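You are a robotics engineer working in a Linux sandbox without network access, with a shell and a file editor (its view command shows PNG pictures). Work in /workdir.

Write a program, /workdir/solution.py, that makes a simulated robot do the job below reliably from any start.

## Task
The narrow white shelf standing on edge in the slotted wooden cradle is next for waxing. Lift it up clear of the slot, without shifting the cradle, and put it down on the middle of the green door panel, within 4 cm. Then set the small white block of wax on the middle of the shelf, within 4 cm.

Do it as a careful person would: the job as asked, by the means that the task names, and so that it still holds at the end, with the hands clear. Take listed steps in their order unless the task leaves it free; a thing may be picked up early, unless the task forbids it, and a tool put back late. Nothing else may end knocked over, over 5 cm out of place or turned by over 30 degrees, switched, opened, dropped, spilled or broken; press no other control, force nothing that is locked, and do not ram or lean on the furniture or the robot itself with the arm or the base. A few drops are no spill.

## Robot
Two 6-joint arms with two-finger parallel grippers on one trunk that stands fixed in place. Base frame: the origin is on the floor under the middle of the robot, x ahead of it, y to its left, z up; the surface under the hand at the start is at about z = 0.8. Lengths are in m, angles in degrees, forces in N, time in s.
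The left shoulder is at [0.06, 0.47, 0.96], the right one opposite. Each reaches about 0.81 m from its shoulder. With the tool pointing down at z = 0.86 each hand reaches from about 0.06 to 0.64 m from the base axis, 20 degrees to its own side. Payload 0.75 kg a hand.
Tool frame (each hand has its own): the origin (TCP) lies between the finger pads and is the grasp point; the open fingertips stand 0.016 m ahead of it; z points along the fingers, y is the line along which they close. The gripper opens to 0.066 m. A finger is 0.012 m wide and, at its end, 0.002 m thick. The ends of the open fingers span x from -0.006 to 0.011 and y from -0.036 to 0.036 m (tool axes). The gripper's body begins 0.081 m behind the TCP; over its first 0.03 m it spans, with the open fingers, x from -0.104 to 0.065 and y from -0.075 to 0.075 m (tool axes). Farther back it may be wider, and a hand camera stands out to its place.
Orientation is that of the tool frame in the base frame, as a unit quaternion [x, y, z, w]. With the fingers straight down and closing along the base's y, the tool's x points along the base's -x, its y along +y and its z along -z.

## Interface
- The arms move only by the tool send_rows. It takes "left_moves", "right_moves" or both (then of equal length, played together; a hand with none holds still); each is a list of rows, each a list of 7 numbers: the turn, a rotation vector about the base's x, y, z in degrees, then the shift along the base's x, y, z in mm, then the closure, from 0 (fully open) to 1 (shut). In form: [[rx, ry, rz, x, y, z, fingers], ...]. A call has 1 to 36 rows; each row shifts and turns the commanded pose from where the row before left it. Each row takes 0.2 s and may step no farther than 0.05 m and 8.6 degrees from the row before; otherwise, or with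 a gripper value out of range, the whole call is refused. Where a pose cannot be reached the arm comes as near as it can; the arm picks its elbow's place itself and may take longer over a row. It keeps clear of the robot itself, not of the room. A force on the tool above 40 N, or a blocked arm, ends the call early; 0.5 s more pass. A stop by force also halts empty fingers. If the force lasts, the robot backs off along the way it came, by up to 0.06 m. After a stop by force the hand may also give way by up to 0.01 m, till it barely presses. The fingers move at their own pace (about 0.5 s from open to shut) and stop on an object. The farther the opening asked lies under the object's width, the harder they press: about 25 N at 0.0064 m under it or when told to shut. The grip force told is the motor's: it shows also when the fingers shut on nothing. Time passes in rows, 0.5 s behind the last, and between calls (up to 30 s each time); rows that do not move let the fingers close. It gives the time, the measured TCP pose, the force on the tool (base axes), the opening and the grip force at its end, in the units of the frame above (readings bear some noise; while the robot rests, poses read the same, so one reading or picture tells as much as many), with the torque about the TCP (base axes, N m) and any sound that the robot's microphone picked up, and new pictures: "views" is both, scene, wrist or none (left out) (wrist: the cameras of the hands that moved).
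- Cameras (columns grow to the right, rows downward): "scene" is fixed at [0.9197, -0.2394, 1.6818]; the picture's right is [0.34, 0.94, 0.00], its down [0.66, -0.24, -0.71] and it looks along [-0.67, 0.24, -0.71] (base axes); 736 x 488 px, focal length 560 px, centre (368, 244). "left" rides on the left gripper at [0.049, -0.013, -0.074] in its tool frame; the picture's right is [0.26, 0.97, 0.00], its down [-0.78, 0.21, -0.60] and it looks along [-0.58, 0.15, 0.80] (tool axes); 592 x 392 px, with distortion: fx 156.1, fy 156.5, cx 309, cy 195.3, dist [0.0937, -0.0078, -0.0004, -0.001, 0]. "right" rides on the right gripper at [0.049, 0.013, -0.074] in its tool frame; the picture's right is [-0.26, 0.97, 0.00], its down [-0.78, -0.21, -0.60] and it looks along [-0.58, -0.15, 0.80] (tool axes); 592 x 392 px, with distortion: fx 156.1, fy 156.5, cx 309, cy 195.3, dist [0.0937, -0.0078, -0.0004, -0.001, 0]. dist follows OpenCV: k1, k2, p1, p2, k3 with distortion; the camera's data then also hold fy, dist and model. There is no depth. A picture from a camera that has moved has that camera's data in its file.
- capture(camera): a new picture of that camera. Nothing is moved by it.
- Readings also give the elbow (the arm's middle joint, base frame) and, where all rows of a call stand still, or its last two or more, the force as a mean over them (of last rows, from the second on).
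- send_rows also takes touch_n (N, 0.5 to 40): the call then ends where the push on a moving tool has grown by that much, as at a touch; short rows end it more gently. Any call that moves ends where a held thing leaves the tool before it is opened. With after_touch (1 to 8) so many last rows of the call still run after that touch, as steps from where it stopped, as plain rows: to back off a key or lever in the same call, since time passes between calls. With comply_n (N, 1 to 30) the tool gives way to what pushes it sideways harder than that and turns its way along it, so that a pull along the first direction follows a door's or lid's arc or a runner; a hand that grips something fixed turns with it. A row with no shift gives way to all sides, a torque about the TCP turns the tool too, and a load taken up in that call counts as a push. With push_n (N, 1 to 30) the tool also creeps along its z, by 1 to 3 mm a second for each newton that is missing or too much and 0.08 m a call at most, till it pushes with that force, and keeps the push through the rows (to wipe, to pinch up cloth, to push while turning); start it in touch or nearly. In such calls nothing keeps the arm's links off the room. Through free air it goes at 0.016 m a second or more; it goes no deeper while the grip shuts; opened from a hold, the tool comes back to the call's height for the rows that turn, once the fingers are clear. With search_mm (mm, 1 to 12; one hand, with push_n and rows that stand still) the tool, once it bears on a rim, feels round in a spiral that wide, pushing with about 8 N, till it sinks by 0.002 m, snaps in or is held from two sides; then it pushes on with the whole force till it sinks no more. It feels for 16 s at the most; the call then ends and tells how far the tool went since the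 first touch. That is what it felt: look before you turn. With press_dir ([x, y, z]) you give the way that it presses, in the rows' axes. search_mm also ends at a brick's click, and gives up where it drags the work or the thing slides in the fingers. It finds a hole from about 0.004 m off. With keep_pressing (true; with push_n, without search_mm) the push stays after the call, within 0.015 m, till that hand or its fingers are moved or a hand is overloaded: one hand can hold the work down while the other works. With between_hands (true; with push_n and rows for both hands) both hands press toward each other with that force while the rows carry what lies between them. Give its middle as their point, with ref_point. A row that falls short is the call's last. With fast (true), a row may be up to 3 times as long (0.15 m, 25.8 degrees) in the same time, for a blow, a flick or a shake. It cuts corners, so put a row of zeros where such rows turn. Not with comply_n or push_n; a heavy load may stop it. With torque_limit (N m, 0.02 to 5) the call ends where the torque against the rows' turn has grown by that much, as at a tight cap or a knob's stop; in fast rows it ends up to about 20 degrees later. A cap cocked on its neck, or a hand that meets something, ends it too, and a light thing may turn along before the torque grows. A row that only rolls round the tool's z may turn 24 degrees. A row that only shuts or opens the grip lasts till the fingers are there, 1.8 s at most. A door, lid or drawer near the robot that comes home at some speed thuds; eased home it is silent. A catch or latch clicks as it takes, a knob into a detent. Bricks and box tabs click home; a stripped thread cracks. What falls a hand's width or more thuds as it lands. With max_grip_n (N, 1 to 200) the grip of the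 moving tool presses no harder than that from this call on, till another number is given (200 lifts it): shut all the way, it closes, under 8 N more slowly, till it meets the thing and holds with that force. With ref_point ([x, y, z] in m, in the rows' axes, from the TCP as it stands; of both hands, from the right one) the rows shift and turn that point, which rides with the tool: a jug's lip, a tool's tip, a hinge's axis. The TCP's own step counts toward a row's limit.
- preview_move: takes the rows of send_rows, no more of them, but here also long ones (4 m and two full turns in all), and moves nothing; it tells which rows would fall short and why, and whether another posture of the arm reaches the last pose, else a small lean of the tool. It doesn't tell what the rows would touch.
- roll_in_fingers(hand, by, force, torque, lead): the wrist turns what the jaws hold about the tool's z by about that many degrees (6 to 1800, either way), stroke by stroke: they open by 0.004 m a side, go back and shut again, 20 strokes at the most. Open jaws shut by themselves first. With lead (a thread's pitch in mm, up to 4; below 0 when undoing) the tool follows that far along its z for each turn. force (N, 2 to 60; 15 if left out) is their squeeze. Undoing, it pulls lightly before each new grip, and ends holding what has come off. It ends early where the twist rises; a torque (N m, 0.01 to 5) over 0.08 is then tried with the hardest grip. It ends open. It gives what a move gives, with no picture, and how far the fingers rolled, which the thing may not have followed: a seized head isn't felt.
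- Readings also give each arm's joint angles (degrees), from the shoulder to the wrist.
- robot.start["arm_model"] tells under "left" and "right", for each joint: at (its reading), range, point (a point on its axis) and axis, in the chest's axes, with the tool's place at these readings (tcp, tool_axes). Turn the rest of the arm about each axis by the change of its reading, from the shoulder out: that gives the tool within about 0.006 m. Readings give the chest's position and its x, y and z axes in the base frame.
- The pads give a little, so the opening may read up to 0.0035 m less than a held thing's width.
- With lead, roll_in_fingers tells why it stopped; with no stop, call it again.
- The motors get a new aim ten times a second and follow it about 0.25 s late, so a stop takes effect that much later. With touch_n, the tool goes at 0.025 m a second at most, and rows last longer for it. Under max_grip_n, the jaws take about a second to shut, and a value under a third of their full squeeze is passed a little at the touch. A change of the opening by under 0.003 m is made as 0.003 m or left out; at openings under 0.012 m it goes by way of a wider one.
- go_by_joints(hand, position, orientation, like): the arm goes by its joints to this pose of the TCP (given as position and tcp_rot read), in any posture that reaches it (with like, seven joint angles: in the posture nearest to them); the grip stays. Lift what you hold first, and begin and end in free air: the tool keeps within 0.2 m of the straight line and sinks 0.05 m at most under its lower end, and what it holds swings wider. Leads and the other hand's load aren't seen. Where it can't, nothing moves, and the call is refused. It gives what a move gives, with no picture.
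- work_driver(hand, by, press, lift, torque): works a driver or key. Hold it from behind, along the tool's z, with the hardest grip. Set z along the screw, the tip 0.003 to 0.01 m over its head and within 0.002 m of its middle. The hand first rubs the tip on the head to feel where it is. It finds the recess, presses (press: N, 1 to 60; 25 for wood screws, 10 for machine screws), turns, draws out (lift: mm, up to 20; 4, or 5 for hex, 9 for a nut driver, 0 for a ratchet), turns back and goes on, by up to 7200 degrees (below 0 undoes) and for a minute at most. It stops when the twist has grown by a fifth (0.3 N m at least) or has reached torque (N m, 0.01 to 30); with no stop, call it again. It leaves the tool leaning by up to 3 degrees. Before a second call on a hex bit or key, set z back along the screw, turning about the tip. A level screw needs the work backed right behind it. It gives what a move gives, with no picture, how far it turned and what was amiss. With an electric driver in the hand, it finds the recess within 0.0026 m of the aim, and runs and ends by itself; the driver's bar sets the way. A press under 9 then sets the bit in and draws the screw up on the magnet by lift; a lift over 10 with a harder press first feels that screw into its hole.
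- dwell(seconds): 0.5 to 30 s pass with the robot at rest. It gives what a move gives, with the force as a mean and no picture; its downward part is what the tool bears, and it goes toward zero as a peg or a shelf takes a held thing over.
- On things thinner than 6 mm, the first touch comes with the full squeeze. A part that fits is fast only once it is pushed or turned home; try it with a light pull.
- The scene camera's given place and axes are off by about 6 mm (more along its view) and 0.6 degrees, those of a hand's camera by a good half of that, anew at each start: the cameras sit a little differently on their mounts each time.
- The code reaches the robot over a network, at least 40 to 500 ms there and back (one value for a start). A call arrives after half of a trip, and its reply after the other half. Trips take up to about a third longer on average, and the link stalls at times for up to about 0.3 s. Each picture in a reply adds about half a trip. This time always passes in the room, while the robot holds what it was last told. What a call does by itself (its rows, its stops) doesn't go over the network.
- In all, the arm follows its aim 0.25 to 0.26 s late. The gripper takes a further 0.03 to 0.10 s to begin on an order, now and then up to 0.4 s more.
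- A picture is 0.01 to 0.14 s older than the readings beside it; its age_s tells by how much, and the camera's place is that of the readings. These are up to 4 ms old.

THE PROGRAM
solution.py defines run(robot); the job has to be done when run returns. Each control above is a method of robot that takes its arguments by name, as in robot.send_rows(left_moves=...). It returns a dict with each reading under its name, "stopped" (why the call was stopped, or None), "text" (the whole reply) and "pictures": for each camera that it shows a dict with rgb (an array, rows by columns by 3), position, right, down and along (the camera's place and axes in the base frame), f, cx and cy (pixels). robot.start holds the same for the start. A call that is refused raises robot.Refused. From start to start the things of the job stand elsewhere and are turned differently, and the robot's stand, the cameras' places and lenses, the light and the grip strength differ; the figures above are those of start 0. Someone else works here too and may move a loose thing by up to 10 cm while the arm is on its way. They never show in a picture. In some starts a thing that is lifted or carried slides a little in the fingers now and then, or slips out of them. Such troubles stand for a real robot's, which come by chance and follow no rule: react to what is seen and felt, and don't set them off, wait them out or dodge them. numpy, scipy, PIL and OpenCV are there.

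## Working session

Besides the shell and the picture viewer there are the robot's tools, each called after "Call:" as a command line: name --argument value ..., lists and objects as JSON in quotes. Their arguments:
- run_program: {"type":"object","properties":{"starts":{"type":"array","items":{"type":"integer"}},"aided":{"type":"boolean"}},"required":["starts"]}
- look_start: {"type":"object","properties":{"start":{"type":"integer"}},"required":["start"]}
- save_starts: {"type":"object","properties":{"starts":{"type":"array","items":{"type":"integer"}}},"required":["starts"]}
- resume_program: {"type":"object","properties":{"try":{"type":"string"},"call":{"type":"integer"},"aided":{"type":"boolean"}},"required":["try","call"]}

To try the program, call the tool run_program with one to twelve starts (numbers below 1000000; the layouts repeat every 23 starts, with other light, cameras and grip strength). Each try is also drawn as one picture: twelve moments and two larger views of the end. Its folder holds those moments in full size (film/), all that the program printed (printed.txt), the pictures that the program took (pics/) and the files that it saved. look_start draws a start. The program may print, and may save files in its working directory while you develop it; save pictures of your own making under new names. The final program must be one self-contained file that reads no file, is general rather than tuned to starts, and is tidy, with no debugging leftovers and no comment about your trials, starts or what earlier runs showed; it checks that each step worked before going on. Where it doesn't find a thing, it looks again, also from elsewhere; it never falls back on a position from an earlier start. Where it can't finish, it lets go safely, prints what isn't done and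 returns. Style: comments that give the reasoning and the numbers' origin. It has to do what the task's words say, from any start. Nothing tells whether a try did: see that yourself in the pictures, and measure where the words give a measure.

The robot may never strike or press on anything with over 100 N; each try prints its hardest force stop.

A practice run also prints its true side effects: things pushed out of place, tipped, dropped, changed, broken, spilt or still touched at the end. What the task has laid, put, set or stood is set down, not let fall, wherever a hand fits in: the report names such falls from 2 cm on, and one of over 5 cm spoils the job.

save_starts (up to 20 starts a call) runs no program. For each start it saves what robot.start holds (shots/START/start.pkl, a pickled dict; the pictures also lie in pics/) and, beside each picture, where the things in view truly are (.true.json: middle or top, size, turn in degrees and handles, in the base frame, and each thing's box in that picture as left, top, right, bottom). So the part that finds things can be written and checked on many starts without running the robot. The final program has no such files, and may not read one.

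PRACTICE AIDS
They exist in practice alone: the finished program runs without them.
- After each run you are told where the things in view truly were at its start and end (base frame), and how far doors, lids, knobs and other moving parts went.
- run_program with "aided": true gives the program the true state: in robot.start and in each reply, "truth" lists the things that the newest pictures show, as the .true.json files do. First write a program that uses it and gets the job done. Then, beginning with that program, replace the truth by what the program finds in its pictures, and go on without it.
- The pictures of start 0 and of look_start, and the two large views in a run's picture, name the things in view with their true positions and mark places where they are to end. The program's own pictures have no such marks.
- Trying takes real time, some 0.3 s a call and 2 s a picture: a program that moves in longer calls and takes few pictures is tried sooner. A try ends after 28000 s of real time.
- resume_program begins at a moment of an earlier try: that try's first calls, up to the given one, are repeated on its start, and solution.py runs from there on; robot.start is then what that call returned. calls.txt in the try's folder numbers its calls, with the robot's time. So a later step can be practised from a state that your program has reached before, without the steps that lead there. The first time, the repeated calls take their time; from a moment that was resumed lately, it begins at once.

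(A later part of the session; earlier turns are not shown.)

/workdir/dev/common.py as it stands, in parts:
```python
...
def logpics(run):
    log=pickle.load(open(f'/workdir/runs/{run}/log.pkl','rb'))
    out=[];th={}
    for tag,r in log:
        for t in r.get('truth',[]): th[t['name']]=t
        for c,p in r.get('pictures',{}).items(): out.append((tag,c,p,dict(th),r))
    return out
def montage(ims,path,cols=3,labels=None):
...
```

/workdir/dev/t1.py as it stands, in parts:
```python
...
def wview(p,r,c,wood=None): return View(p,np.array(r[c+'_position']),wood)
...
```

View /tmp/a.png

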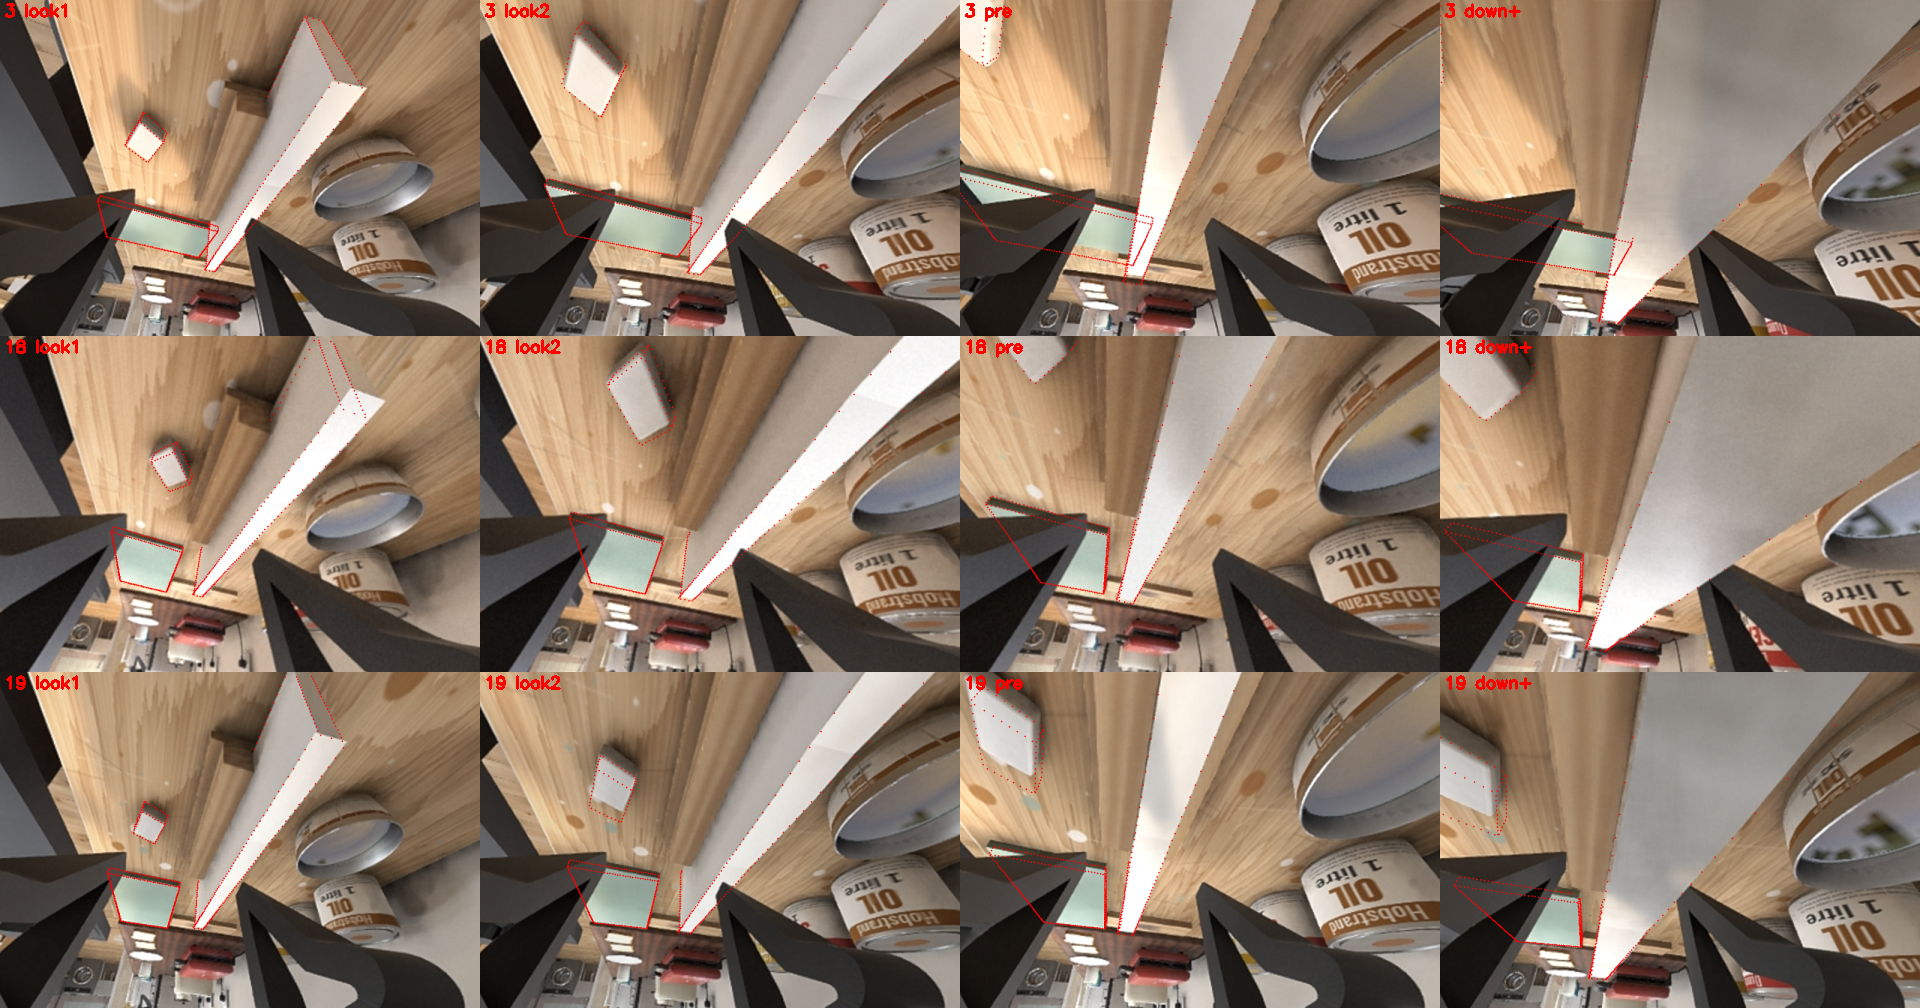

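```bash
cd /workdir/dev; cat > t4.py <<'E'
from t1 import *
ims=[];lb=[]
for st in (18,2,12):
    L=logpics(f'005_start{st}'); wood=None
    for t,c,p,th,r in L:
        if c!='left' or t.rstrip('+') not in('look1','down'): continue
        v=wview(p,r,c,wood); wood=v.wood; print(st,t,wood.round(2).tolist())
        T=v.tint-v.wood
        ims+=[p['rgb'][:260,150:520],(v.maps['white']*255).astype(np.uint8)[:260,150:520]]
        if t=='look1' and st==18:
            for n,(x,y) in dict(face=(415,50),end=(452,25),band=(440,75),wood=(480,30),wood2=(385,15),farface=(325,190)).items(): print(n,T[y,x].round(2).tolist())
montage(ims,'/tmp/a.png',4)
E
python t4.py
```

```text
18 look1 [5.239999771118164, 0.4000000059604645, 0.019999999552965164]
face [-0.05999999865889549, -0.20999999344348907, -0.029999999329447746]
end [-0.23000000417232513, -0.009999999776482582, 0.0]
band [0.3100000023841858, -0.3799999952316284, -0.029999999329447746]
wood [-0.25, 0.05999999865889549, 0.009999999776482582]
wood2 [-0.8100000023841858, 0.14000000059604645, 0.0]
farface [0.03999999910593033, -0.20000000298023224, -0.019999999552965164]
18 down+ [5.239999771118164, 0.4000000059604645, 0.019999999552965164]
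2 look1 [5.090000152587891, 0.41999998688697815, 0.03999999910593033]
2 down+ [5.090000152587891, 0.41999998688697815, 0.03999999910593033]
12 look1 [5.110000133514404, 0.4000000059604645, 0.029999999329447746]
12 down+ [5.110000133514404, 0.4000000059604645, 0.029999999329447746]
```

View /tmp/a.png

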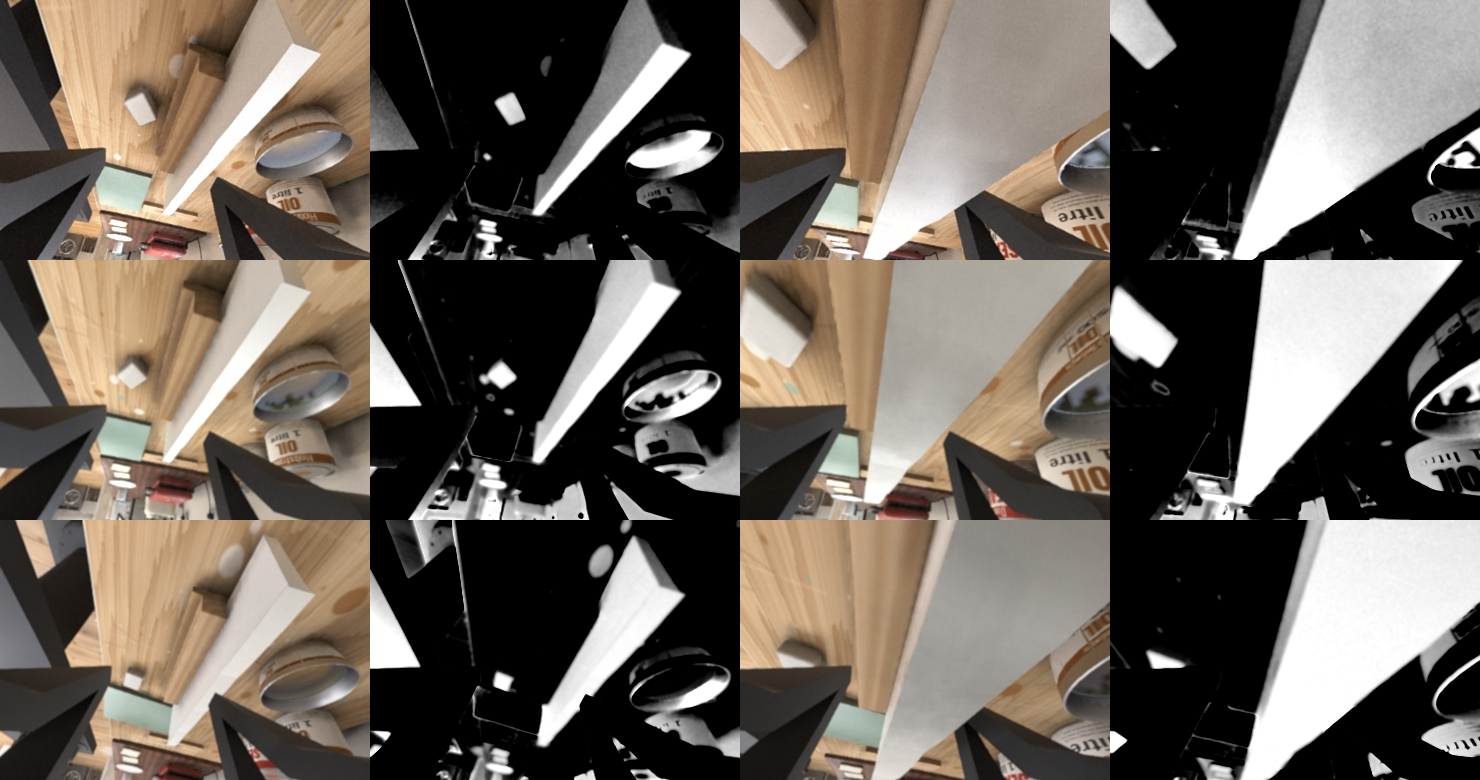

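```bash
cd /workdir; ls; ls dev runs; cat dev/common.py; cat dev/kin.py
```

```text
dev
pics
runs
shots
solution.py
start0
tab.py
dev:
col.py
common.py
exp1.py
exp2.py
exp3.py
kin.py
show.py
t1.py
t2.py
t3.py
t4.py
vis.py

runs:
003_start4
004_start1
004_start4
005_start0
005_start12
005_start13
005_start18
005_start19
005_start2
005_start3
005_start6
import json,pickle,numpy as np,cv2
def load(i):
    s=pickle.load(open(f'/workdir/shots/{i}/start.pkl','rb'))
    th={}
    for c in ('scene','left','right'):
        for t in json.load(open(f'/workdir/shots/{i}/pics/000_{c}.true.json'))['things']: th.setdefault(t['name'],t)
    return s,th
def ray(p,u,v):
    d=p['along']+p['right']*(u-p['cx'])/p['f']+p['down']*(v-p['cy'])/p['f']
    return p['position'],d/np.linalg.norm(d)
def tri(obs):
    A=np.zeros((3,3));b=np.zeros(3)
    for i,u,v in obs:
        o,d=ray(load(i)[0]['pictures']['scene'],u,v)
        M=np.eye(3)-np.outer(d,d);A+=M;b+=M@o
    return np.linalg.solve(A,b)
def logpics(run):
    log=pickle.load(open(f'/workdir/runs/{run}/log.pkl','rb'))
    out=[];th={}
    for tag,r in log:
        for t in r.get('truth',[]): th[t['name']]=t
        for c,p in r.get('pictures',{}).items(): out.append((tag,c,p,dict(th),r))
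    return out
def montage(ims,path,cols=3,labels=None):
    h=max(i.shape[0] for i in ims);w=max(i.shape[1] for i in ims)
    M=np.zeros((h*((len(ims)+cols-1)//cols),w*cols,3),np.uint8)
    for k,i in enumerate(ims):
        i=np.ascontiguousarray(i).copy()
        if i.ndim==2: i=np.dstack([i]*3)
        if labels: cv2.putText(i,str(labels[k]),(4,16),0,.55,(255,0,0),2)
        M[k//cols*h:k//cols*h+i.shape[0],k%cols*w:k%cols*w+i.shape[1]]=i
    cv2.imwrite(path,M[...,::-1])
import numpy as np
from scipy.spatial.transform import Rotation as Rot
Z=np.array([0,0,1.])
SH={'left':np.array([.06,.47,.96]),'right':np.array([.06,-.47,.96])}
def ik(hand,p,R):
    w=p-0.1997*R[:,2]-SH[hand]; d=np.linalg.norm(w)
    a,b=.3059,.3
    if d>a+b: return None,d
    yaw=np.arctan2(w[1],w[0]); el=np.arctan2(np.hypot(*w[:2]),w[2])
    up=el-np.arccos((a*a+d*d-b*b)/(2*a*d)); fo=el+np.arccos((b*b+d*d-a*a)/(2*b*d))
    F=Rot.from_euler('ZY',[yaw,fo]).as_matrix()
    e=Rot.from_matrix(F.T@R).as_euler('ZYZ',degrees=True)
    return np.r_[np.degrees([yaw,up-np.radians(11.22),fo-up+np.radians(11.22)]),e].round(0),d
def hd(a): return np.array([np.cos(np.radians(a)),np.sin(np.radians(a)),0])
def grip(c,u,w,al,depth=.018):
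    ca,sa=np.cos(np.radians(al)),np.sin(np.radians(al))
    z=-ca*w-sa*u;x=ca*u-sa*w
    return c+(0.06-depth)*w,np.c_[x,np.cross(z,x),z]
def ikx(hand,p,R):
    w=p-0.1997*R[:,2]-SH[hand]; d=np.linalg.norm(w)
    a,b=.3059,.3
    yaw=np.arctan2(w[1],w[0]); el=np.arctan2(np.hypot(*w[:2]),w[2])
    up=el-np.arccos((a*a+d*d-b*b)/(2*a*d)); fo=el+np.arccos((b*b+d*d-a*a)/(2*b*d))
    F=Rot.from_euler('ZY',[yaw,fo]).as_matrix()
    e=Rot.from_matrix(F.T@R).as_euler('ZYZ',degrees=True)
    return np.r_[np.degrees([yaw,up-np.radians(11.22),fo-up+np.radians(11.22)]),e]
def jac(hand,q):
    q=np.radians(q); up=q[1]+np.radians(11.22); fo=q[1]+q[2]
    R0=Rot.from_euler('Z',q[0]).as_matrix(); y=R0[:,1]
    el=SH[hand]+.3059*Rot.from_euler('ZY',[q[0],up]).as_matrix()[:,2]
    F=Rot.from_euler('ZY',[q[0],fo]).as_matrix(); w=el+.3*F[:,2]
    F5=F@Rot.from_euler('Z',q[3]).as_matrix(); R=F@Rot.from_euler('ZYZ',q[3:]).as_matrix(); p=w+.1997*R[:,2]
    ax=[Z,y,y,F[:,2],F5[:,1],R[:,2]]; pt=[SH[hand],SH[hand],el,w,w,w]
    return np.array([np.r_[np.cross(a,p-o),a] for a,o in zip(ax,pt)]).T,p,R
```

```bash
cd /workdir; cat dev/vis.py; cat dev/t1.py
```

```text
import cv2
import numpy as np
from scipy.optimize import least_squares
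from scipy.spatial.transform import Rotation

UP = np.array([0.0, 0.0, 1.0])
TABLE_Z = 0.8


def turn(vector):
    """Rotation matrix of a rotation vector in degrees."""
    return Rotation.from_rotvec(vector, degrees=True).as_matrix()


def rotvec(matrix):
    return Rotation.from_matrix(matrix).as_rotvec(degrees=True)


def ramp(x, zero, one):
    return np.clip((x - zero) / (one - zero), 0.0, 1.0)


class Box:
    def __init__(self, centre, axes, size, colour, band=None):
        self.centre = np.array(centre, float)
        self.axes = axes
        self.size = np.array(size, float)
        self.colour = colour
        self.band = band

    def at(self, centre, axes=None):
        return Box(centre, self.axes if axes is None else axes, self.size, self.colour, self.band)

    def moved(self, step):
        return self.at(self.centre + step[:3] / 1000, turn(step[3:]) @ self.axes)

    def corners(self):
        signs = np.array([[a, b, c] for a in (-.5, .5) for b in (-.5, .5) for c in (-.5, .5)])
        return self.centre + (signs * self.size) @ self.axes.T

    @property
    def yaw(self):
        return np.degrees(np.arctan2(self.axes[1, 0], self.axes[0, 0]))

    def edge_points(self, spacing):
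        """Points along the 12 edges (box axes), their directions, and the normals of the two faces there."""
        points, along, first, second = [], [], [], []
        unit = np.eye(3)
        for k in range(3):
            i, j = (k + 1) % 3, (k + 2) % 3
            n = max(1, round(self.size[k] / spacing))
            for s in (np.arange(n) + 0.5) / n - 0.5:
                for a in (-1, 1):
                    for b in (-1, 1):
                        points.append((s * unit[k] + a * unit[i] / 2 + b * unit[j] / 2) * self.size)
                        along.append(unit[k] * self.size[k] / n)
                        first.append(a * unit[i])
                        second.append(b * unit[j])
        points, along, first, second = (np.array(x) for x in (points, along, first, second))
        outward = first + second
        if self.band is not None:
            top = outward[:, 2] > 0
            points[top] = points[top] * [1, self.band[0] / self.size[1], 1] + [0, 0, self.band[1]]
            outward[top, 2] = 0
            banded = top
        else:
            banded = np.zeros(len(points), bool)
        return points, along, first, second, outward, banded

    def hides(self, eye, points):
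        """Which of the points lie behind this box as seen from eye (slab test)."""
        origin = (eye - self.centre) @ self.axes
        ray = (points - eye) @ self.axes + 1e-12
        a, b = (-self.size / 2 - origin) / ray, (self.size / 2 - origin) / ray
        enter, leave = np.minimum(a, b).max(-1), np.maximum(a, b).min(-1)
        return (enter < leave) & (enter < 1) & (leave > 0)


class View:
    def __init__(self, picture, pivot=None, wood=None):
        self.rgb = picture["rgb"]
        self.eye0 = np.array(picture["position"], float)
        self.axes0 = np.column_stack([picture[k] for k in ("right", "down", "along")])
        self.pivot = self.eye0 if pivot is None else pivot
        self.focal = np.array([picture["f"], picture.get("fy", picture["f"])])
        self.middle = np.array([picture["cx"], picture["cy"]]) - 0.5
        self.dist = picture.get("dist", np.zeros(5))
        self.set_error(np.zeros(6))
        rgb = self.rgb.astype(np.float32)
        self.sharp = cv2.GaussianBlur(rgb, (0, 0), 0.6)
        log = np.log(cv2.GaussianBlur(rgb, (0, 0), 0.9) + 8)
        self.tint = np.dstack([log.mean(2), log[..., 0] - log[..., 2], log[..., 1] - (log[..., 0] + log[..., 2]) / 2])
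        self.wood = self.wood_tint() if wood is None else wood
        light, warm, green = np.moveaxis(self.tint - self.wood, 2, 0)
        self.lit = ramp(light, -1.0, -0.6)
        cool = ramp(warm, -0.05, -0.35)
        greenish = ramp(green - 0.09 * warm, 0.02, 0.06)
        self.maps = {"white": cool * (1 - greenish) * ramp(light, -0.7, -0.3),
                     "green": ramp(warm, -0.15, -0.4) * greenish * ramp(light, -1.3, -0.9)}

    def wood_tint(self):
        x, y = np.mgrid[0.22:0.7:0.01, -0.4:0.6:0.01]
        pixels, inside = self.project(np.stack([x, y, np.full_like(x, TABLE_Z)], -1))
        tint = self.sample(self.tint, pixels)[inside]
        tint = tint[tint[:, 0] > np.percentile(tint[:, 0], 90) - 0.7]
        return np.median(tint[tint[:, 1] > np.percentile(tint[:, 1], 80) - 0.15], 0)

    def set_error(self, error):
        self.error = error
        twist = turn(error[3:])
        self.eye = self.pivot + error[:3] / 1000 + twist @ (self.eye0 - self.pivot)
        self.axes = twist @ self.axes0

    def project(self, points):
        local = (points - self.eye) @ self.axes
        flat = local[..., :2] / np.maximum(local[..., 2:], 1e-3)
        r2 = np.minimum((flat ** 2).sum(-1, keepdims=True), 6.0)
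        k1, k2, p1, p2, _ = self.dist
        x, y = flat[..., :1], flat[..., 1:]
        pixels = flat * (1 + k1 * r2 + k2 * r2 ** 2) + 2 * (p1 * y + p2 * x) * flat + r2 * np.array([p2, p1])
        pixels = pixels * self.focal + self.middle
        limit = np.array(self.rgb.shape[1::-1]) - 4
        return pixels, (local[..., 2] > 0.01) & (r2[..., 0] < 6.0) & (pixels > 3).all(-1) & (pixels < limit).all(-1)

    @staticmethod
    def sample(image, pixels):
        flat = pixels.reshape(-1, 2).astype(np.float32)
        count = len(flat)
        flat = np.resize(flat, (count // 1024 + 1, 1024, 2))   # remap takes at most 32767 a side
        values = cv2.remap(image.astype(np.float32, copy=False), flat, None, cv2.INTER_LINEAR, borderMode=cv2.BORDER_REPLICATE)
        return values.reshape(-1, *image.shape[2:])[:count].reshape(*pixels.shape[:-1], *image.shape[2:])

    def outline(self, centres, axes, shape, hidden_by=()):
        """For boxes at these poses: pixels of the edge points, outward normals, lengths (0 where unseen), rim flags."""
        points, along, first, second, outward = [x @ np.swapaxes(axes, -1, -2) for x in shape[:5]]
        points = points + centres[..., None, :]
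        sight = self.eye - points
        faces = (first * sight).sum(-1) > 0, (second * sight).sum(-1) > 0
        pixels, inside = self.project(points)
        tangent = (self.project(points + 0.1 * along)[0] - pixels) * 10
        length = np.linalg.norm(tangent, axis=-1) + 1e-9
        normal = np.stack([tangent[..., 1], -tangent[..., 0]], -1) / length[..., None]
        outward = self.project(points + 1e-3 * outward)[0] - pixels
        normal *= np.where((normal * outward).sum(-1) < 0, -1, 1)[..., None]
        seen = inside & (faces[0] | faces[1])
        for other in hidden_by:
            seen &= ~other.hides(self.eye, points)
        return pixels, normal, length * seen, (faces[0] != faces[1]) | shape[5]


def outline_scores(view, box, centres, axes, gap, hidden_by=()):
    """How well each pose's outline parts the box's colour (inside) from other colours (outside): about 0 to 1."""
    shape = box.edge_points(box.size.max() / 8 if box.size.max() > 0.1 else 0.015)
    colour = cv2.GaussianBlur(view.maps[box.colour].astype(np.float32), (0, 0), gap / 2.5)
    scores = []
    for i in range(0, len(centres), 2000):
        pixels, normal, length, rim = view.outline(centres[i:i + 2000], axes[i:i + 2000], shape, hidden_by)
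        step = view.sample(colour, pixels - gap * normal) - view.sample(colour, pixels + gap * normal)
        weight = np.minimum(length, 25) * rim
        scores.append((weight * step).sum(1) / (weight.sum(1) + 40))
    return np.concatenate(scores)


def search(view, box, low, high, step, yaws, hidden_by=(), keep=4):
    """The best distinct level poses of the box within an x-y window."""
    x, y = np.mgrid[low[0]:high[0]:step, low[1]:high[1]:step]
    centres = np.column_stack([x.ravel(), y.ravel(), np.full(x.size, box.centre[2])])
    pixels, inside = view.project(centres + UP * box.size[2] / 2)
    near = cv2.dilate(view.maps[box.colour].astype(np.float32), np.ones((5, 5)))
    centres = centres[inside & (view.sample(near, pixels) > 0.4)]
    if not len(centres):
        return []
    gap = np.clip(0.6 * step * view.focal[0] / np.median(np.linalg.norm(centres - view.eye, axis=1)), 2.5, 12)
    turns = turn(np.outer(yaws, UP))
    axes = np.tile(turns, (len(centres), 1, 1))
    centres = np.repeat(centres, len(yaws), 0)
    scores = outline_scores(view, box, centres, axes, gap, hidden_by)
    found = []
    while len(found) < keep and scores.max() > 0.1:
        best = scores.argmax()
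        found.append(box.at(centres[best], axes[best]))
        scores[np.linalg.norm(centres - centres[best], axis=1) < 0.03] = 0
    return found


def match_edges(view, box, reach, hidden_by=()):
    """Looks up to reach pixels to either side of the box's edges for the true ones."""
    shape = box.edge_points(0.005)
    pixels, normal, length, rim = view.outline(box.centre, box.axes, shape, hidden_by)
    use = (length > 0) & (rim | (reach <= 3))
    if not use.any():
        return np.zeros((0, 3)), np.zeros((0, 2)), np.zeros((0, 2)), np.zeros(0), 0.0
    points, pixels, normal, length, rim = shape[0][use], pixels[use], normal[use], length[use], rim[use]
    offsets = np.arange(-reach, reach + 0.1, 0.5)
    line = pixels[:, None] + offsets[:, None] * normal[:, None]
    across = normal[:, None]
    colour = view.maps[box.colour]
    step = view.sample(colour, line - 2 * across) - view.sample(colour, line + 2 * across)
    contrast = np.linalg.norm(view.sample(view.sharp, line - 0.7 * across) - view.sample(view.sharp, line + 0.7 * across), axis=-1)
    if reach > 3:
        strength = step * (view.sample(view.lit, line + 3 * across) > 0.3) * (1 - 0.4 * (offsets / reach) ** 2)
        least = 0.15
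    else:
        strength = contrast * np.where((rim & ~shape[5][use])[:, None], ramp(step, 0.03, 0.15), view.sample(colour, line - 2 * across) > 0.3)
        least = 8.0
    best = np.clip(strength.argmax(1), 1, len(offsets) - 2)
    before, peak, after = (strength[np.arange(len(best)), best + k] for k in (-1, 0, 1))
    good = (peak > least) & (peak >= np.maximum(before, after))
    offset = offsets[best] + 0.25 * (after - before) / np.maximum(2 * peak - before - after, 1e-6)
    weight = np.minimum(length, 8) / 8
    support = (weight * rim * good).sum() / ((weight * rim).sum() + 3)
    return points[good], (pixels + offset[:, None] * normal)[good], normal[good], np.sqrt(weight[good]), support


def fit(views, boxes, reaches, hidden_by=()):
    """views: [(view, mean, spread)], boxes: [(box, prior box, spread)]."""
    start = [b for b, _, _ in boxes]
    mean = np.concatenate([m for _, m, _ in views] + [np.r_[(p.centre - b.centre) * 1000, rotvec(p.axes @ b.axes.T)] for b, p, _ in boxes])
    spread = np.concatenate([s for _, _, s in views] + [s for _, _, s in boxes]).astype(float)
    state = np.concatenate([v.error for v, _, _ in views] + [np.zeros(6)] * len(boxes))
    free = spread > 0
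    state[~free] = mean[~free]

    def apply(values):
        state[free] = values
        parts = state.reshape(-1, 6).copy()
        for (view, _, _), part in zip(views, parts):
            view.set_error(part)
        return [b.moved(part) for b, part in zip(start, parts[len(views):])]

    now = apply(state[free])
    for reach in reaches:
        matches = [(view, k, match_edges(view, box, reach, [*hidden_by, *now[:k], *now[k + 1:]]))
                   for view, _, _ in views for k, box in enumerate(now)]
        scale = max(0.6, reach / 4)

        def residuals(values):
            moved = apply(values)
            out = [(values - mean[free]) / spread[free]]
            for view, k, (points, pixels, normal, weight, _) in matches:
                miss = ((view.project(moved[k].centre + points @ moved[k].axes.T)[0] - pixels) * normal).sum(1) / scale
                out.append(weight * np.sign(miss) * np.sqrt(np.log1p(miss ** 2)) * 1.5)
            return np.concatenate(out)

        now = apply(least_squares(residuals, state[free], x_scale=np.minimum(spread[free], 5), max_nfev=8).x)
    fit.cost = residuals(state[free])
    return now, np.array([m[4] for _, _, m in matches]).reshape(len(views), -1)
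from common import *; from vis import *; import time,sys
np.set_printoptions(suppress=True,precision=1,linewidth=200,floatmode='fixed',sign=' ')
COL={'narrow shelf':'white','small door':'green','wax block':'white'}
def tbox(t,band=(.021,.002)):
    size=np.array(t['size']);c=np.array(t['centre'])
    return Box(c,turn([0,0,t['yaw']]),size,COL.get(t['name']),band if t['name']=='narrow shelf' else None)
def cradle(sh): return Box([*sh.centre[:2],.83],sh.axes,[.2,.08,.06],None)
def wview(p,r,c,wood=None): return View(p,np.array(r[c+'_position']),wood)
def draw(v,boxes,k=1,hid=()):
    im=cv2.resize(v.rgb,None,fx=k,fy=k,interpolation=cv2.INTER_CUBIC)
    for b in boxes:
        px,n,l,rim=v.outline(b.centre,b.axes,b.edge_points(.005),hid)
        for p in px[l>0]: cv2.circle(im,tuple(((p+.5)*k-.5).round().astype(int).tolist()),1 if k>1 else 0,(255,0,0),-1)
    return im
if __name__=='__main__':
  ims=[]
  for i in (18,26,29,31,13,3):
    s,th=load(i); v=View(s['pictures']['scene'])
    ims.append(np.dstack([v.maps['white'],v.maps['green']+v.maps['white'],v.maps['white']+.3*(1-v.lit)]).clip(0,1).__mul__(255).astype(np.uint8)[::,::])
  montage([cv2.resize(i,None,fx=.7,fy=.7) for i in ims],'/tmp/a.png',3)
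  for i in range(40):
    s,th=load(i); v=View(s['pictures']['scene']); o=f'{i:2}'
    for n,step,ya in(('narrow shelf',.01,4),('small door',.015,6),('wax block',.006,15)):
        t0=time.time()
        T=tbox(th[n]); hid=[cradle(tbox(th['narrow shelf'])),tbox(th['narrow shelf'])] if n=='wax block' else []
        c=search(v,T,(.2,-.4),(.66,.55),step,np.arange(0,180,ya),hid)
        res=[]
        for b in c:
            (f,),sup=fit([(v,np.zeros(6),np.zeros(6))],[(b,b,[30,30,0,0,0,20])],(6,4,2.5),hid)
            res.append((outline_scores(v,f,f.centre[None],f.axes[None],2.5,hid)[0],sup[0,0],f))
        res.sort(key=lambda r:-r[0]); sc,sup,f=res[0]
        others=[r for r in res if np.linalg.norm(r[2].centre-f.centre)>.03]
        o+=f' | {(f.centre-T.centre)[:2]*1000} {(f.yaw-T.yaw+90)%180-90:5.1f} sc {sc:.2f} sup {sup:.2f} 2nd {others[0][0] if others else 0:.2f} {time.time()-t0:.1f}s'
    print(o,flush=True)
```

```bash
cd /workdir; cat dev/exp3.py; cat dev/t4.py; cat dev/show.py
```

```text
import pickle
import numpy as np
from scipy.spatial.transform import Rotation as Rot
np.set_printoptions(suppress=True, precision=4, linewidth=200)
Z = np.array([0, 0, 1.])
def hd(a): return np.array([np.cos(np.radians(a)), np.sin(np.radians(a)), 0])
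def grip(c,u,w,al,depth=.018):
    ca,sa=np.cos(np.radians(al)),np.sin(np.radians(al))
    z=-ca*w-sa*u;x=ca*u-sa*w
    return c+(0.06-depth)*w,np.c_[x,np.cross(z,x),z]
def aim(z,xhint):
    z=z/np.linalg.norm(z); x=xhint-z*(xhint@z); x/=np.linalg.norm(x)
    return np.c_[x,np.cross(z,x),z]
class B:
    def __init__(s,robot):
        s.r=robot; s.last=robot.start; s.log=[('start',robot.start)]; s.cl={'left':0,'right':0}; s.th={}
        s.note('start',robot.start)
    def note(s,tag,r):
        for t in r.get('truth',[]): s.th[t['name']]=t
        s.log.append((tag,r))
        if 'left_position' in r: s.last=r
    def pose(s,h): return np.array(s.last[h+'_position']),Rot.from_quat(s.last[h+'_tcp_rot']).as_matrix()
    def move(s,tag,h,p,R,cl=None,step=.03,turn=6,views=None,fix=0,**k):
        p0,R0=s.pose(h); rv=Rot.from_matrix(R@R0.T).as_rotvec(degrees=True); d=p-p0
        n=int(max(1,np.ceil(np.linalg.norm(d)/step),np.ceil(np.linalg.norm(rv)/turn)))
        c0=s.cl[h]; c1=c0 if cl is None else cl; s.cl[h]=c1
        rows=[[*(rv/n),*(d*1000/n),c0+(c1-c0)*(i+1)/n] for i in range(n)]
        rows=[[float(x) for x in r] for r in rows]
        for i in range(0,n,36):
            kk=dict(k)
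            if views and not fix and i+36>=n: kk['views']=views
            r=s.r.send_rows(**{h+'_moves':rows[i:i+36]},**kk); s.note(tag,r)
        p1,R1=s.pose(h)
        print(tag,h,'t',r['t'],'err',((p1-p)*1000).round(1),Rot.from_matrix(R1@R.T).as_rotvec(degrees=True).round(1),'F',r[h+'_contact_force'],'T',r[h+'_wrist_torque'],'w',r[h+'_width'],r[h+'_grip_force'],r[h+'_joint angles'],r['stopped'])
        if fix: s.move(tag+'+',h,p,R,views=views,fix=fix-1)
    def snap(s,tag):
        for c in('scene','left','right'): s.note(tag,s.r.capture(camera=c))
        print('   ',tag,[(n,s.th[n]['centre'],s.th[n].get('yaw'),s.th[n].get('tilt')) for n in('narrow shelf','edging cradle','small door','wax block') if n in s.th])
def run(robot):
    import sys; sys.stdout=open('my.txt','w')
    b=B(robot)
    try: job(b)
    finally: pickle.dump(b.log,open('log.pkl','wb')); sys.stdout.flush(); sys.stdout=sys.__stdout__

SH={'left':np.array([.06,.47,.96]),'right':np.array([.06,-.47,.96])}
def reach(h,p,R): return np.linalg.norm(p-.2*R[:,2]-SH[h])
def tilted(g,t):
    t=np.radians(t); return aim(-np.cos(t)*Z+np.sin(t)*hd(g),-hd(g))
def job(b):
    th=b.th
    b.snap('s')
    c=np.array(th['narrow shelf']['centre']);D=np.array(th['small door']['centre'])
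    pr=D+[.05,-.22,.27]
    Rr=aim(D-pr-[.03,0,0],-hd(0))
    b.move('park','right',pr,Rr)
    al=25;be=40
    p,R=grip(c,hd(90),Z,al)
    b.move('look1','left',p+[-.07,.12,.12],R,views='both'); b.note('look1',b.r.capture(camera='right'))
    b.move('look2','left',p+[-.06,.03,.08],R,views='wrist')
    c=np.array(th['narrow shelf']['centre']); p,R=grip(c,hd(th['narrow shelf']['yaw']%180),Z,al)
    b.move('pre','left',p+[0,0,.055],R,views='wrist')
    b.move('down','left',p,R,step=.015,fix=1,views='wrist')
    b.move('shut','left',*b.pose('left'),cl=1,views='wrist')
    b.move('lift','left',p+[0,0,.1],R,step=.012); b.snap('lift')
    D=np.array(th['small door']['centre']);yaw=th['small door']['yaw']
    h0=(yaw+90+135)%180-135; sg=1 if h0>-50 else -1
    def lay(dv):
        h=hd(h0+dv);u=hd(h0+dv+90*sg)
        w=-np.cos(np.radians(be))*h+np.sin(np.radians(be))*Z
        n=np.sin(np.radians(be))*h+np.cos(np.radians(be))*Z
        return (h,*grip(D+[0,0,.008]+.06*h+.06*w+.008*n,u,w,al))
    for dv in (0,-5,-10,-15,-20,-25):
        h,p2,R2=lay(dv)
        if reach('left',p2+[0,0,.04],R2)<.585 and (sg>0 or dv<-12): break
    print('dv',dv)
    b.move('carry','left',p2+[0,0,.08],R2,step=.02,turn=4); b.snap('carry')
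    b.move('low','left',p2+[0,0,.025],R2,step=.015,fix=1); b.snap('low')
    b.move('touch','left',p2-[0,0,.003],R2,step=.008)
    b.move('open','left',*b.pose('left'),cl=.5)
    b.move('open','left',*b.pose('left'),cl=.25)
    b.move('open','left',*b.pose('left'),cl=0); b.snap('open')
    b.move('sink','left',p2-[0,0,.028]-.015*h,R2,step=.006); b.snap('sink')
    b.move('out','left',p2-[0,0,.025]-.05*h,R2,step=.006)
    b.move('up','left',p2+[0,0,.1]-.06*h,R2)
    b.move('away','left',np.array([.3,.3,1.08]),tilted(-45,10)); b.snap('away')
    for att in range(2):
        W=np.array(th['wax block']['centre']); wy=th['wax block']['yaw']; S=np.array(th['narrow shelf']['centre'])
        best=None
        for hand in SH:
            rad=lambda q: np.degrees(np.arctan2(*(q-SH[hand])[1::-1]))
            for k in range(4):
                for t in (0,10,20,30,35,40):
                    g=wy+90*k; off=abs((g-rad(W)+180)%360-180)
                    if off>92: continue
                    m=max(reach(hand,W+[0,0,.07],tilted(g,t)),reach(hand,S+[0,0,.07],tilted(rad(S),t)))
                    cost=t/40+(k%2)*.7+max(0,m-.575)*100+off/200
                    if best is None or cost<best[0]: best=(cost,hand,g,t,rad(S),m)
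        print(best); _,hand,g,t,g2,m=best
        if hand=='right': b.move('aside','left',np.array([.3,.42,1.08]),tilted(-20,0))
        R=tilted(g,t); p=W+[0,0,.009]
        b.move('wlook',hand,p+[0,0,.12]-.03*hd(g),R,views='both')
        b.move('wpre',hand,p+[0,0,.05],R,views='both')
        if np.linalg.norm(W-th['wax block']['centre'])>.005: print('WAX MOVED',W,th['wax block']); continue
        break
    b.move('wdown',hand,p,R,step=.012,fix=1,views='wrist')
    b.move('wshut',hand,*b.pose(hand),cl=1)
    b.move('wlift',hand,p+[0,0,.09],R,views='both')
    R=tilted(g2,t); p=S+[0,0,.008+.0125+.009]
    b.move('wcarry',hand,p+[0,0,.04],R); b.snap('wcarry')
    b.move('wset',hand,p,R,step=.01,fix=1)
    b.move('wopen',hand,*b.pose(hand),cl=0)
    b.move('wup',hand,p+[0,0,.1]-.05*hd(g2),R); b.snap('wup')
    if hand=='right': b.move('park','right',pr,Rr)
    else: b.move('away','left',np.array([.3,.3,1.08]),tilted(-45,10))
    b.snap('end')
    open('out.txt','w').write('done')
from t1 import *
ims=[];lb=[]
for st in (18,2,12):
    L=logpics(f'005_start{st}'); wood=None
    for t,c,p,th,r in L:
        if c!='left' or t.rstrip('+') not in('look1','down'): continue
        v=wview(p,r,c,wood); wood=v.wood; print(st,t,wood.round(2).tolist())
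        T=v.tint-v.wood
        ims+=[p['rgb'][:260,150:520],(v.maps['white']*255).astype(np.uint8)[:260,150:520]]
        if t=='look1' and st==18:
            for n,(x,y) in dict(face=(415,50),end=(452,25),band=(440,75),wood=(480,30),wood2=(385,15),farface=(325,190)).items(): print(n,T[y,x].round(2).tolist())
montage(ims,'/tmp/a.png',4)
import sys,re
for run in sys.argv[2:]:
    print('==',run)
    for l in open(f'/workdir/runs/{run}/my.txt'):
        if not re.search(sys.argv[1],l): continue
        l=re.sub(r"\('edging cradle'.*?\), |\('small door'.*?\), |T \[.*?\] |narrow | block|np.float64",'',l.rstrip())
        print(l[:170])
```

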